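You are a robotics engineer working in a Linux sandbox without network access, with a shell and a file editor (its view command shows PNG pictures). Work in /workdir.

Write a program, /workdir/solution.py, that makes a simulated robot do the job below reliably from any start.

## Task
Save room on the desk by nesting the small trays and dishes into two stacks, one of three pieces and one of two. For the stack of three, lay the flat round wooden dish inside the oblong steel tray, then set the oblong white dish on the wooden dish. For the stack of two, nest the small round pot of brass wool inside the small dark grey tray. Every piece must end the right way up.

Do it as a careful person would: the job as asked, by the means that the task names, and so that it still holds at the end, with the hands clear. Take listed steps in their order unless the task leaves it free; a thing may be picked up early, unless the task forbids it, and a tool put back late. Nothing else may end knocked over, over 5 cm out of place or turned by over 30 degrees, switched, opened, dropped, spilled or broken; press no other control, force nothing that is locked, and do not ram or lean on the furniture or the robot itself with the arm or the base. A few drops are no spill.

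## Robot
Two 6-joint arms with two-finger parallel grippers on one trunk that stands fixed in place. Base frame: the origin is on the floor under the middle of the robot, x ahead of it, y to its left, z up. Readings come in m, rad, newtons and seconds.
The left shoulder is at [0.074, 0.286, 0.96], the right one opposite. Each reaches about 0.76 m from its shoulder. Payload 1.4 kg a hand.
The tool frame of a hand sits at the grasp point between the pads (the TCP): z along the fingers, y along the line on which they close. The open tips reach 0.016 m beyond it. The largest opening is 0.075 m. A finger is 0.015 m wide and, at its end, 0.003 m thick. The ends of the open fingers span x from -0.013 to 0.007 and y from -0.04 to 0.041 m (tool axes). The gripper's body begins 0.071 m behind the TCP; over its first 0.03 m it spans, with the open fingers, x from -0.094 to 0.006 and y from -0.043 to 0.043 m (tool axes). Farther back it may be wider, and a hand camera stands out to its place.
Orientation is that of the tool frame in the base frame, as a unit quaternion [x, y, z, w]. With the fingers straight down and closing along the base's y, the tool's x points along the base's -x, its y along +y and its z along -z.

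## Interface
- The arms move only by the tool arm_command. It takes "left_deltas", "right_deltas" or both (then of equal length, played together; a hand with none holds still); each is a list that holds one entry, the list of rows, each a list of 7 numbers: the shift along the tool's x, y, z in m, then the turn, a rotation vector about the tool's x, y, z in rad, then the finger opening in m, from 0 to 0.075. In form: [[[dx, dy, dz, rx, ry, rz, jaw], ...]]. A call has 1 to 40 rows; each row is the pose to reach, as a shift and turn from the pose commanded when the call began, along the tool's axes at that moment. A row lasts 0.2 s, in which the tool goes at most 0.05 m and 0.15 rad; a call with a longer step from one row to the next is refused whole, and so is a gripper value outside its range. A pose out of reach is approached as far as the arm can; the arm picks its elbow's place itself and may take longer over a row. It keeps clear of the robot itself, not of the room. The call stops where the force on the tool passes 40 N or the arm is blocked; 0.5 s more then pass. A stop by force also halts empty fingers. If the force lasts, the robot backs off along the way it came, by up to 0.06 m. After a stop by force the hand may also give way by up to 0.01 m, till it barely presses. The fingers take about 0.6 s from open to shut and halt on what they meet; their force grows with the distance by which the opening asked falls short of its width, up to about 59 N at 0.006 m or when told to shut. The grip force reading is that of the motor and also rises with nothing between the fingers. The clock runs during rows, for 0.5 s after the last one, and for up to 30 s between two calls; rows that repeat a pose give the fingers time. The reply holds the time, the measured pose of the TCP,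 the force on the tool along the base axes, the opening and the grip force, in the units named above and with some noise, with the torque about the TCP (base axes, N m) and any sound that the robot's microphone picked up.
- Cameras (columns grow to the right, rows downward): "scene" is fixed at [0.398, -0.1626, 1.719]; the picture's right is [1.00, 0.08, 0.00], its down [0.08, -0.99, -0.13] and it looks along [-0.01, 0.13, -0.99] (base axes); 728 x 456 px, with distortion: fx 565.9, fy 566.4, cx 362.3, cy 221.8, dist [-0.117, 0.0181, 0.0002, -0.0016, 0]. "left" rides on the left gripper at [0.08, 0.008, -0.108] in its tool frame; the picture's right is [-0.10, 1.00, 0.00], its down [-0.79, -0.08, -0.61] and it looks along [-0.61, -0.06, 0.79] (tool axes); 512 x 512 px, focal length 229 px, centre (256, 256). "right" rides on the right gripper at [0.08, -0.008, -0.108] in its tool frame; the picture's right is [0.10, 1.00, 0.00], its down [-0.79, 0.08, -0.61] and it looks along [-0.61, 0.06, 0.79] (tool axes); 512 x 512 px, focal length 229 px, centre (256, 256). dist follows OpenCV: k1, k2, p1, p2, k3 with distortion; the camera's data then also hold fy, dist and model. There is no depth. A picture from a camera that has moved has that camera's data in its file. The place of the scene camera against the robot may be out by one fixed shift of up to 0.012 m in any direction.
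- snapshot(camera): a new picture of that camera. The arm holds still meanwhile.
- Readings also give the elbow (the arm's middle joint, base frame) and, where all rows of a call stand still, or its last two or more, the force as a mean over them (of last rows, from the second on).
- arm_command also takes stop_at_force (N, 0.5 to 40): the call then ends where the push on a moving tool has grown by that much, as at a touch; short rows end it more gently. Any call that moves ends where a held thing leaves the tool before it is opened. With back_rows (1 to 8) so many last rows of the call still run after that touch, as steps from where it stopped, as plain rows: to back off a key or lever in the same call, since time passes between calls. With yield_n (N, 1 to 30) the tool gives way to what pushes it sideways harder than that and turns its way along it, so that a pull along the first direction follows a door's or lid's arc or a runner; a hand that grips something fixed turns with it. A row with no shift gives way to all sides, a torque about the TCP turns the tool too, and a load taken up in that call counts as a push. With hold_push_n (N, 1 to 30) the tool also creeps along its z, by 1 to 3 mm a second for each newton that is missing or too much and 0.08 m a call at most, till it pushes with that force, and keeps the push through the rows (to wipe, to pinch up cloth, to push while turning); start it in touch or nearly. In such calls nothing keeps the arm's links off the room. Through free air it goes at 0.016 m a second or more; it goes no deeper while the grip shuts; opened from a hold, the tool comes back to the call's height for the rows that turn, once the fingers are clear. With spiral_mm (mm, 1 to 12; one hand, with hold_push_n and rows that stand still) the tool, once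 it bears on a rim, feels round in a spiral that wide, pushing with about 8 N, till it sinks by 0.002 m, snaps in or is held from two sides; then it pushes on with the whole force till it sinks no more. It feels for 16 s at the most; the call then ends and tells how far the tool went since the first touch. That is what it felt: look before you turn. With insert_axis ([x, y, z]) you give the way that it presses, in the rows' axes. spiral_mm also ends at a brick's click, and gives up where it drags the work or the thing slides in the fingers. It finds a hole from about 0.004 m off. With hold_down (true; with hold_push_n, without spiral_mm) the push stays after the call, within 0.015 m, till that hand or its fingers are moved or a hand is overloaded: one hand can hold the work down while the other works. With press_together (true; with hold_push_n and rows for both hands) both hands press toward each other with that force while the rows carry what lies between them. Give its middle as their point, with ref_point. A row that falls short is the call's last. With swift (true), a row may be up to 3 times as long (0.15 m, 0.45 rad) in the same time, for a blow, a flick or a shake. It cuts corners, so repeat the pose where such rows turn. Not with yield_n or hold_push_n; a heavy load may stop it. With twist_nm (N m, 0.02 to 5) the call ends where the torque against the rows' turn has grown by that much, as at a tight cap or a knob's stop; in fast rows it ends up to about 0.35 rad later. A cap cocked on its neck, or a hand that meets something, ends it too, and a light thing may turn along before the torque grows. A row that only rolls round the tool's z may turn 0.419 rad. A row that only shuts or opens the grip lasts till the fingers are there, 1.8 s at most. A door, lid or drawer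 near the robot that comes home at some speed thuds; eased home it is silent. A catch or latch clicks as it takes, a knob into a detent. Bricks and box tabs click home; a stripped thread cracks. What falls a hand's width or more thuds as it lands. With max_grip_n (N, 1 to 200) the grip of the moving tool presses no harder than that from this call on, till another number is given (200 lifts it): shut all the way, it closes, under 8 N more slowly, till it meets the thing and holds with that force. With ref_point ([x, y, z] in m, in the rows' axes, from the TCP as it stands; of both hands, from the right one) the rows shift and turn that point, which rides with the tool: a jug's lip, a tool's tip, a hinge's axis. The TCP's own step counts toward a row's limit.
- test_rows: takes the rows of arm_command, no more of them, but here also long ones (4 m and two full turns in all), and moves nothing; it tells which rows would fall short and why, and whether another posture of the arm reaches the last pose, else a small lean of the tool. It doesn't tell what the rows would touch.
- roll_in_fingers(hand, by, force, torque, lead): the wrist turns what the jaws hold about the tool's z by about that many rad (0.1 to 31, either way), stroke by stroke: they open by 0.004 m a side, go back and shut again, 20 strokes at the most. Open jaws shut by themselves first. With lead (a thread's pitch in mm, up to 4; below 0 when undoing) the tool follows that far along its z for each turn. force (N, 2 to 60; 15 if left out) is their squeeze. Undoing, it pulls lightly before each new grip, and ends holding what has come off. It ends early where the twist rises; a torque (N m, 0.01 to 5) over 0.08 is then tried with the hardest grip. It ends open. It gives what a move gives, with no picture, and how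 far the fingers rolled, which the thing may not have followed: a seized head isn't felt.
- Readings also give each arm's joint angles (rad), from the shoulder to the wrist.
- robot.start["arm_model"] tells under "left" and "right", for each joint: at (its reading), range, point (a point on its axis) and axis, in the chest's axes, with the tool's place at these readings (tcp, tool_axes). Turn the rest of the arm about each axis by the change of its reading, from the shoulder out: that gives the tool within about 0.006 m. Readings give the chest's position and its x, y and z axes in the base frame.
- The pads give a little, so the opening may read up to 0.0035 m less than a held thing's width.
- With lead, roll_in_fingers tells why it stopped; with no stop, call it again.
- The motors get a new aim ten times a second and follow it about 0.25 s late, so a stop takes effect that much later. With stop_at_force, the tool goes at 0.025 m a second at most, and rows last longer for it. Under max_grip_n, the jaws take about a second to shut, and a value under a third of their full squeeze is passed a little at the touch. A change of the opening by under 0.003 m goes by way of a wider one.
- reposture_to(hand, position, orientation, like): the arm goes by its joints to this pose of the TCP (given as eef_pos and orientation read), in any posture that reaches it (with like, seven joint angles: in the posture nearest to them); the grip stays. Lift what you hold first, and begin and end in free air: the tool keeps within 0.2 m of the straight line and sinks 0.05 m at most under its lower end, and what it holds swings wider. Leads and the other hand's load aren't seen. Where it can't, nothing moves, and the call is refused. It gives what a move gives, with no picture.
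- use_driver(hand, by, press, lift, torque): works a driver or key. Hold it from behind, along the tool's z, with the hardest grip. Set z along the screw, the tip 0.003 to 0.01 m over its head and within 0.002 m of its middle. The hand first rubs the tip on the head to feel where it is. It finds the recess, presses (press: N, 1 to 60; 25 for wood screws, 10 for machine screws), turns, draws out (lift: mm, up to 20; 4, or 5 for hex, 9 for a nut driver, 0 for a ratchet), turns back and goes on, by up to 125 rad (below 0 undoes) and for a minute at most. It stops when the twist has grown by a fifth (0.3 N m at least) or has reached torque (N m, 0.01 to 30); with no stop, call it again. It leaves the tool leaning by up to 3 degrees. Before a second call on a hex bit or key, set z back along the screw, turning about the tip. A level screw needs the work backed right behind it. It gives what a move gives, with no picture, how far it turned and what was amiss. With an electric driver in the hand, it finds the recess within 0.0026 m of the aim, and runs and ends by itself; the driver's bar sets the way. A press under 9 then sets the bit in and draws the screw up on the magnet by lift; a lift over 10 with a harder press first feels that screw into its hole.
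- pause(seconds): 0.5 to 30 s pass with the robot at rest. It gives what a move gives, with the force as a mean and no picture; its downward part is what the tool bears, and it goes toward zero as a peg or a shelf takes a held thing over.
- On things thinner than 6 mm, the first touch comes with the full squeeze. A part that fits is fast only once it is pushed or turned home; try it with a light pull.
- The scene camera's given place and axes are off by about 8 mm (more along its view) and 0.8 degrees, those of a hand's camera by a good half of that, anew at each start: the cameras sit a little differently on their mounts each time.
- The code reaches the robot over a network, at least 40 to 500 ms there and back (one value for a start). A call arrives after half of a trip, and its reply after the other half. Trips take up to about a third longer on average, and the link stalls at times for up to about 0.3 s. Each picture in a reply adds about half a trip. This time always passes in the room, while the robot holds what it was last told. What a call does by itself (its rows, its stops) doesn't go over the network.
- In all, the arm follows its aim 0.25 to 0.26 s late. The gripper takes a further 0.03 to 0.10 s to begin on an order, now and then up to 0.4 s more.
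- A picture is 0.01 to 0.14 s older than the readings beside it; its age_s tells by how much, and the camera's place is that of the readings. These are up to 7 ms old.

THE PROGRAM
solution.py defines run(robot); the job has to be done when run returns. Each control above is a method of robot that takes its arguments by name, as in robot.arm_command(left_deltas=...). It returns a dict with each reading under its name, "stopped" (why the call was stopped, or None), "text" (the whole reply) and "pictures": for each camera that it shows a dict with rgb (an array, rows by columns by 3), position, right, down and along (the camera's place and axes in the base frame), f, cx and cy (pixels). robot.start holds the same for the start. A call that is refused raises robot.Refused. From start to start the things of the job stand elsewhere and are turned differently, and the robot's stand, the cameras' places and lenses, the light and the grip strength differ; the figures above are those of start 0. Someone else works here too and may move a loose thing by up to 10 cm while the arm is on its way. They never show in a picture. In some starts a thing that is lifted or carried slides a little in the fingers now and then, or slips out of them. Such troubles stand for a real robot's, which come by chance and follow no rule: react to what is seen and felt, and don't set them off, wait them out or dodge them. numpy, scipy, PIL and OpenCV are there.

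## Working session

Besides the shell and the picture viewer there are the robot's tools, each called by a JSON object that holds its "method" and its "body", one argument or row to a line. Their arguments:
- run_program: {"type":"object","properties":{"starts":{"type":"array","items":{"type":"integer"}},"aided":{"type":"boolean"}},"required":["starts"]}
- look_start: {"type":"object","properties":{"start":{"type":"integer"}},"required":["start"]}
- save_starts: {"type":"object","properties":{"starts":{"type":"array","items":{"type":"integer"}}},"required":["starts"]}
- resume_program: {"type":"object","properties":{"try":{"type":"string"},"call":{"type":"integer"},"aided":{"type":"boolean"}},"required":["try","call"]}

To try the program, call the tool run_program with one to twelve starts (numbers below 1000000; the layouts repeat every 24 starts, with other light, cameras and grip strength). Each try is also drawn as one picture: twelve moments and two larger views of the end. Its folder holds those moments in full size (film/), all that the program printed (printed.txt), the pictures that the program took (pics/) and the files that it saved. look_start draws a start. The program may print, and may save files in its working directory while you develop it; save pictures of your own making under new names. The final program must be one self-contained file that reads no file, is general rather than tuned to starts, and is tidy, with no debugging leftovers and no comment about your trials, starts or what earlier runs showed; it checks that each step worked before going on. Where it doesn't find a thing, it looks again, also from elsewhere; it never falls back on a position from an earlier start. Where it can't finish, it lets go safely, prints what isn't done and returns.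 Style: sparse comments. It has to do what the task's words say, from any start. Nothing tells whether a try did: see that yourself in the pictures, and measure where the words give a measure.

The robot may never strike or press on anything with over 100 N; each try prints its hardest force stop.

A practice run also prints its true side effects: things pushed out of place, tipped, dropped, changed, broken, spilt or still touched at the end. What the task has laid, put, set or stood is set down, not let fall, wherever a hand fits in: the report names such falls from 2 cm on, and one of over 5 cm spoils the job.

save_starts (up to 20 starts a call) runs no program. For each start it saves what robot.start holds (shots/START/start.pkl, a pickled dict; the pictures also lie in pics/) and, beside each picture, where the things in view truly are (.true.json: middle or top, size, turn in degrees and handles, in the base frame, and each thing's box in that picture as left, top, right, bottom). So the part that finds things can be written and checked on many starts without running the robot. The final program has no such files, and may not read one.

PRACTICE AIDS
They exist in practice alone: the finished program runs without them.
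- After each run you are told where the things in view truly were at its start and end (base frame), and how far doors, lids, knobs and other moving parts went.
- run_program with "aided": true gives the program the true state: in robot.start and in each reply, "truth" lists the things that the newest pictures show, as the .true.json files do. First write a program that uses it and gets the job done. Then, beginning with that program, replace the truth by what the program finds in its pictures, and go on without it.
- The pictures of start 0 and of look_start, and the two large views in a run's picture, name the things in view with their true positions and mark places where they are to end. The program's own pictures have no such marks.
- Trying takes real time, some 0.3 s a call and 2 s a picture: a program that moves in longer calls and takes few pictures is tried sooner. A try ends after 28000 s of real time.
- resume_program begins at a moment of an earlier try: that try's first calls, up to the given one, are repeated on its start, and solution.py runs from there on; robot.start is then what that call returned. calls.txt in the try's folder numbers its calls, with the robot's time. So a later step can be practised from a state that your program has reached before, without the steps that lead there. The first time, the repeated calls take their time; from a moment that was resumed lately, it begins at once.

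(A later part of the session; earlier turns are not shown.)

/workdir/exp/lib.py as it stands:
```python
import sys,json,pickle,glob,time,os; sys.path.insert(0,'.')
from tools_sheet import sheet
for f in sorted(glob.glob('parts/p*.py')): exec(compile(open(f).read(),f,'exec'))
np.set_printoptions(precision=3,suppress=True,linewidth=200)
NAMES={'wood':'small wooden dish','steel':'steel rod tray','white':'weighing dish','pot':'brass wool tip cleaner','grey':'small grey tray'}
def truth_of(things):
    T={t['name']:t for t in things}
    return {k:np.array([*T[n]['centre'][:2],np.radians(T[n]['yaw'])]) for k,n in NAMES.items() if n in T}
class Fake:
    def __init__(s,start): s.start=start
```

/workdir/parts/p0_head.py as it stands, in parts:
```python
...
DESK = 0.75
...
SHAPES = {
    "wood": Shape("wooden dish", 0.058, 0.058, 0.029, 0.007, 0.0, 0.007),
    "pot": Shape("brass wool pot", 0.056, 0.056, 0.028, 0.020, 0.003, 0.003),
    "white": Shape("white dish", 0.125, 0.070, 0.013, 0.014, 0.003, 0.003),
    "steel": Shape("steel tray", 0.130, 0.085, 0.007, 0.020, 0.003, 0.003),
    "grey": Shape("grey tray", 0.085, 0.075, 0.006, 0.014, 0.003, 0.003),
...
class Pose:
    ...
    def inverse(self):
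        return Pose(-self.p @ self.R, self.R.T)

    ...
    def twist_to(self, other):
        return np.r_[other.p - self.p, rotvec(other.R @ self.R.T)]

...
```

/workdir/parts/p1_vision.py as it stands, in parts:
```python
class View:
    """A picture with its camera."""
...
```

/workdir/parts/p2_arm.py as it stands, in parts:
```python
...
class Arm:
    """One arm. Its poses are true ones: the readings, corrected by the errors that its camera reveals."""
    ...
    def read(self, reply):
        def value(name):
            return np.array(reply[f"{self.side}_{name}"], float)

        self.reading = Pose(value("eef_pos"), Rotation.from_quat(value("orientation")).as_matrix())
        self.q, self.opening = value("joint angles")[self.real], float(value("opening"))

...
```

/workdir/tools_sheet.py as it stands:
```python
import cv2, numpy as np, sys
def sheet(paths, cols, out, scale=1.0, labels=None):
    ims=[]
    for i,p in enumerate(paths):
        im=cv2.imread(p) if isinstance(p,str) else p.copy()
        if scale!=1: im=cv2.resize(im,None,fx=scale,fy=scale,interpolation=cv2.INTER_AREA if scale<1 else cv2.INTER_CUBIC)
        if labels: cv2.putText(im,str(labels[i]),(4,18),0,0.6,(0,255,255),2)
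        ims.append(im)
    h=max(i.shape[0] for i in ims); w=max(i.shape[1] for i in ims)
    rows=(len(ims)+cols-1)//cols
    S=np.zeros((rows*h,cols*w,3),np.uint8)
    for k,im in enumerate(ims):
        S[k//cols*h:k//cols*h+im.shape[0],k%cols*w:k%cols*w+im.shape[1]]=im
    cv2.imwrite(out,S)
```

```bash
cd /workdir; cat > exp/nm.py <<'E'
exec(open('exp/lib.py').read())
D=pickle.load(open(glob.glob('runs/'+sys.argv[1]+'*/rec.pkl')[0],'rb')); rb=Fake(D['start'])
arms={s:Arm(rb,s) for s in('left','right')}
print({k:v for k,v in D['start']['pictures']['left'].items() if k!='rgb'})
for name,kw,r in D['calls']:
    if name=='arm_command':
        for s,a in arms.items():
            if s+'_eef_pos' in r: a.read(r)
    elif name=='snapshot' and kw['camera']!='scene':
        a=arms[kw['camera']]; v=View(r['pictures'][a.side]); m=a.reading.inverse()@v.pose
        t=a.nominal_mount.twist_to(m); print(a.side[0],(t[:3]*1e3).round(2),(t[3:]*1e3).round(1),r['pictures'][a.side].get('age_s'))
print([ (k,v) for k,v in D['calls'][-2][2].items() if k not in('text',)]); print(D['calls'][-1][2]['text'])
E
python exp/nm.py 013
```

```text
{'position': array([0.24 , 0.094, 1.066]), 'right': array([ 0.103,  0.995, -0.001]), 'down': array([ 0.791, -0.082,  0.606]), 'along': array([ 0.603, -0.063, -0.795]), 'f': 229.0, 'cx': 256.0, 'cy': 256.0, 'age_s': 0.025}
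r [-0.17 -0.01 -0.18] [-0.2  1.2 -1.7] 0.033
r [-0.45  0.07 -0.06] [0.9 3.  1.3] 0.04
r [-0.21  0.08 -0.14] [0.5 1.3 1.8] 0.037
r [-0.37 -0.4  -0.34] [-0.5  1.3  0. ] 0.05
r [-0.21 -0.36 -0.08] [-1.3  1.8  0. ] 0.036
r [-0.09 -0.36  0.14] [-1.4  1.1  0.8] 0.04
r [ 0.17 -0.48 -0.06] [-1.1  0.6  1. ] 0.048
r [-0.21 -0.52 -0.08] [-2.4  1.4  1.5] 0.038
r [-0.19 -0.32  0.36] [0.  0.7 1.1] 0.023
l [ 0.1  -0.76 -0.25] [-1.8 -0.8  0.3] 0.034
l [-0.02 -0.51  0.1 ] [ 0.8 -0.3 -1. ] 0.052
l [-0.04 -0.68 -0.19] [-0.1 -0.4 -0.8] 0.05
l [ 0.27 -0.8  -0.12] [ 1.2 -2.4 -1.3] 0.027
l [ 0.08 -0.71 -0.3 ] [ 0.2 -0.5  0.1] 0.048
l [ 0.42 -0.72 -0.05] [ 0.8 -1.8 -0.1] 0.03
l [-0.13 -0.61 -0.22] [-0.6  0.1 -0.3] 0.038
l [ 0.17 -0.88  0.02] [-2.1  0.1  0.2] 0.033
l [-0.07 -0.52 -0.13] [ 0.2 -0.4 -1. ] 0.055
l [ 0.37 -0.68 -0.08] [ 0.4 -2.  -0.1] 0.055
l [ 0.21 -0.72 -0.22] [-0.9 -0.2  0.8] 0.036
l [ 0.13 -0.54 -0.03] [ 0.3 -1.6  0.1] 0.03
l [-0.16 -0.89 -0.09] [-1.6 -0.4 -1. ] 0.052
l [-0.09 -1.06 -0.19] [-1.5 -0.4  0.2] 0.026
l [ 0.46 -0.74 -0.02] [-0.1 -1.6 -1. ] 0.031
l [ 0.45 -0.54 -0.04] [-0.5 -1.9  1.2] 0.055
l [-0.07 -0.78  0.04] [ 1.  -1.3 -2. ] 0.051
[('stopped', None), ('t', 112.3), ('left_eef_pos', [0.394, 0.0852, 0.8783]), ('left_orientation', [0.387, 0.92, 0.047, -0.032]), ('left_force', [0.2, -0.6, -1.0]), ('left_wrist_torque', [-0.09, -0.03, -0.01]), ('left_opening', 0.0749), ('left_finger_force', 0.0), ('left_joint angles', [0.623, 0.801, 0.0, 1.133, 1.292, 1.648, -0.169]), ('left_elbow', [0.2293, 0.1751, 1.1468]), ('right_eef_pos', [0.2992, -0.4562, 0.9856]), ('right_orientation', [0.165, 0.986, -0.001, -0.007]), ('right_force', [-2.5, 1.5, -1.2]), ('right_wrist_torque', [-0.02, -0.04, -0.01]), ('right_opening', 0.075), ('right_finger_force', 0.1), ('right_joint angles', [-0.543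, 0.229, 0.0, 1.55, 1.377, 1.578, -0.209]), ('right_elbow', [0.1275, -0.3422, 1.2164]), ("left joints allow a turn about the tool's z of", [1.92, -2.269]), ('chest position', [0.0, -0.0, 0.9601]), ('chest axes', [[1.0, 0.0, 0.0], [0.0, 1.0, 0.0], [0.0, 0.0, 1.0]]), ('truth', [{'name': 'small wooden dish', 'centre': [0.414, 0.094, 0.757], 'size': [0.058, 0.058, 0.007], 'yaw': 17.0, 'tilt': 0, 'foot_top_z': [0.754, 0.761]}, {'name': 'steel rod tray', 'centre': [0.413, 0.096, 0.76], 'size': [0.13, 0.085, 0.02], 'yaw': -45.0, 'tilt': 0, 'foot_top_z': [0.75, 0.77]}, {'name': 'weighing dish', 'centre': [0.413, 0.096, 0.771], 'size': [0.125, 0.07, 0.014], 'yaw': 135.0, 'tilt': 6, 'foot_top_z': [0.757, 0.784]}, {'name': 'brass wool tip cleaner', 'centre': [0.4, -0.144, 0.76], 'size': [0.056, 0.055, 0.02], 'yaw': -75.0, 'tilt': 0, 'foot_top_z': [0.75, 0.77]}, {'name': 'small grey tray', 'centre': [0.595, -0.132, 0.757], 'size': [0.085, 0.075, 0.014], 'yaw': -47.0, 'tilt': 0, 'foot_top_z': [0.75, 0.764]}, {'name': 'mobile phone', 'centre': [0.598, 0.124, 0.754], 'size': [0.07, 0.146, 0.008], 'yaw': -52.0, 'tilt': 0, 'foot_top_z': [0.75, 0.758]}, {'name': 'small copper square', 'centre': [0.414, 0.315, 0.764], 'size': [0.095, 0.095, 0.005], 'yaw': -37.0, 'tilt': 0, 'foot_top_z': [0.762, 0.767]}, {'name': 'heatproof tile', 'centre': [0.414, 0.315, 0.756], 'size': [0.15, 0.15, 0.012], 'yaw': -45.0, 'tilt': 0, 'foot_top_z': [0.75, 0.762]}, {'name': 'photos disc', 'centre': [0.668, 0.018, 0.756], 'size': [0.12, 0.12, 0.001], 'yaw': -25.0, 'tilt': 0, 'foot_top_z': [0.755, 0.756]}, {'name': 'photos disc holder', 'centre': [0.668, 0.018, 0.754], 'size': [0.126, 0.126, 0.009], 'yaw': -38.0, 'tilt': 0, 'foot_top_z': [0.75, 0.759]}, {'name': 'solder wire reel', 'centre': [0.279, 0.357, 0.764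], 'size': [0.054, 0.053, 0.028], 'yaw': -45.0, 'tilt': 0, 'foot_top_z': [0.75, 0.778]}, {'name': 'tin candle', 'centre': [0.714, 0.233, 0.765], 'size': [0.07, 0.068, 0.03], 'yaw': -45.0, 'tilt': 0, 'foot_top_z': [0.75, 0.78]}, {'name': 'rechargeable battery', 'centre': [0.141, 0.353, 0.757], 'size': [0.05, 0.014, 0.014], 'yaw': -45.0, 'tilt': 0, 'foot_top_z': [0.75, 0.764]}, {'name': 'music disc', 'centre': [0.767, 0.117, 0.756], 'size': [0.12, 0.12, 0.001], 'yaw': -25.0, 'tilt': 0, 'foot_top_z': [0.755, 0.756]}, {'name': 'music disc holder', 'centre': [0.767, 0.117, 0.754], 'size': [0.126, 0.126, 0.009], 'yaw': -49.0, 'tilt': 0, 'foot_top_z': [0.75, 0.759]}, {'name': 'marker pen', 'centre': [0.76, -0.074, 0.759], 'size': [0.135, 0.02, 0.018], 'yaw': 23.0, 'tilt': 0, 'foot_top_z': [0.75, 0.768]}]), ('pictures', {})]
taken
```

```bash
cd /workdir; cat > exp/ob.py <<'E'
exec(open('exp/lib.py').read())
tall={}
for s in range(24):
    T={}
    for c in ('scene','left','right'):
        for t in json.load(open(f'shots/{s}/pics/000_{c}.true.json'))['things']: T[t['name']]=t
    out=[]
    for a,b in (('wood','steel'),('white','steel'),('pot','grey')):
        p,q=(np.array(T[NAMES[k]]['centre'][:2]) for k in (a,b))
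        out.append('%s(%.2f,%.2f)>(%.2f,%.2f)'%(a[:2],*p,*q))
        for n,t in T.items():
            top=t['foot_top_z'][1]-DESK
            if n==NAMES['steel'] and a=='pot': top=0.034
            if top<0.022: continue
            c=np.array(t['centre'][:2]); u=np.clip((c-p)@(q-p)/((q-p)@(q-p)),0,1); d=np.linalg.norm(p+u*(q-p)-c)-max(t['size'][:2])/2-SHAPES[a].length/2
            if d<0.04: out.append('[%s h%.0f d%.0f]'%(n[:12],top*1e3,d*1e3))
    for n,t in T.items():
        if t['foot_top_z'][1]>0.785: tall.setdefault(n,[]).append((*t['centre'][:2],t['foot_top_z'][1]))
    print(s,' '.join(out))
for n,v in tall.items(): v=np.array(v); print(n,len(v),v.min(0),v.max(0))
E
python exp/ob.py
```

```text
Traceback (most recent call last):
  File "/workdir/exp/ob.py", line 12, in <module>
    top=t['foot_top_z'][1]-DESK
        ~^^^^^^^^^^^^^^
KeyError: 'foot_top_z'
```

```bash
cd /workdir; sed -i "s/for t in json.load(open(f'shots\/{s}\/pics\/000_{c}.true.json'))\['things'\]: T\[t\['name'\]\]=t/for t in json.load(open(f'shots\/{s}\/pics\/000_{c}.true.json'))['things']:\n            if 'foot_top_z' in t: T[t['name']]=t/" exp/ob.py; python exp/ob.py
```

```text
0 wo(0.66,-0.24)>(0.46,0.10) wh(0.33,-0.00)>(0.46,0.10) po(0.47,-0.17)>(0.59,-0.11)
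1 wo(0.50,-0.23)>(0.49,0.09) wh(0.30,0.14)>(0.49,0.09) po(0.34,-0.06)>(0.59,-0.11)
2 wo(0.58,-0.29)>(0.45,0.08) wh(0.31,-0.04)>(0.45,0.08) po(0.48,-0.18)>(0.57,-0.09)
3 wo(0.53,-0.23)>(0.42,0.09) wh(0.31,0.06)>(0.42,0.09) po(0.40,-0.14)>(0.59,-0.13)
4 wo(0.67,-0.20)>(0.53,0.05) wh(0.33,0.07)>(0.53,0.05) po(0.46,-0.09)>(0.61,-0.11)
5 wo(0.58,-0.24)>(0.45,0.13) wh(0.28,0.08)>(0.45,0.13) po(0.50,-0.12)>(0.55,-0.01)
6 wo(0.60,-0.16)>(0.56,0.09) wh(0.41,0.20)>(0.56,0.09) po(0.50,-0.01)>(0.69,-0.05) [steel rod tr h34 d21]
7 wo(0.60,-0.23)>(0.48,0.07) wh(0.33,0.12)>(0.48,0.07) po(0.50,-0.18)>(0.61,-0.06)
8 wo(0.60,-0.20)>(0.40,0.08) wh(0.24,0.05)>(0.40,0.08) po(0.36,-0.08)>(0.53,-0.10)
9 wo(0.58,-0.20)>(0.49,0.09) wh(0.37,0.03)>(0.49,0.09) po(0.51,-0.11)>(0.62,-0.08)
10 wo(0.58,-0.16)>(0.43,0.03) wh(0.26,0.12)>(0.43,0.03) po(0.49,-0.07)>(0.59,-0.03) [steel rod tr h34 d27]
11 wo(0.60,-0.23)>(0.45,0.12) wh(0.28,0.11)>(0.45,0.12) po(0.54,-0.15)>(0.57,-0.04)
12 wo(0.56,-0.24)>(0.50,0.11) wh(0.28,0.10)>(0.50,0.11) po(0.42,-0.12)>(0.55,-0.07)
13 wo(0.55,-0.18)>(0.44,0.11) wh(0.26,0.15)>(0.44,0.11) po(0.50,-0.06)>(0.61,-0.05)
14 wo(0.63,-0.26)>(0.50,0.09) wh(0.33,0.00)>(0.50,0.09) po(0.49,-0.15)>(0.58,-0.03)
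15 wo(0.58,-0.20)>(0.52,0.04) wh(0.37,0.16)>(0.52,0.04) po(0.41,-0.05)>(0.65,-0.09) [steel rod tr h34 d19]
16 wo(0.66,-0.19)>(0.54,0.16) wh(0.38,0.09)>(0.54,0.16) po(0.58,-0.12)>(0.55,-0.01)
17 wo(0.52,-0.25)>(0.48,0.11) wh(0.26,0.02)>(0.48,0.11) po(0.46,-0.17)>(0.54,-0.09)
18 wo(0.58,-0.19)>(0.51,0.09) wh(0.32,0.16)>(0.51,0.09) po(0.46,-0.13)>(0.64,-0.09)
19 wo(0.62,-0.20)>(0.54,0.01) wh(0.35,0.11)>(0.54,0.01) po(0.48,-0.09)>(0.64,-0.08) [steel rod tr h34 d4]
20 wo(0.59,-0.21)>(0.49,0.10) wh(0.35,0.03)>(0.49,0.10) po(0.51,-0.13)>(0.59,-0.00)
21 wo(0.57,-0.17)>(0.48,0.06) wh(0.30,0.10)>(0.48,0.06) po(0.49,-0.08)>(0.59,-0.04) [steel rod tr h34 d37]
22 wo(0.51,-0.18)>(0.46,0.09) wh(0.23,0.15)>(0.46,0.09) po(0.39,-0.01)>(0.54,-0.05) [steel rod tr h34 d19]
23 wo(0.66,-0.24)>(0.53,0.09) wh(0.35,0.10)>(0.53,0.09) po(0.52,-0.19)>(0.60,-0.06)
soldering iron 7 [0.433 0.487 0.797] [0.574 0.522 0.797]
soldering iron rest 4 [0.414 0.47  0.794] [0.555 0.506 0.794]
```

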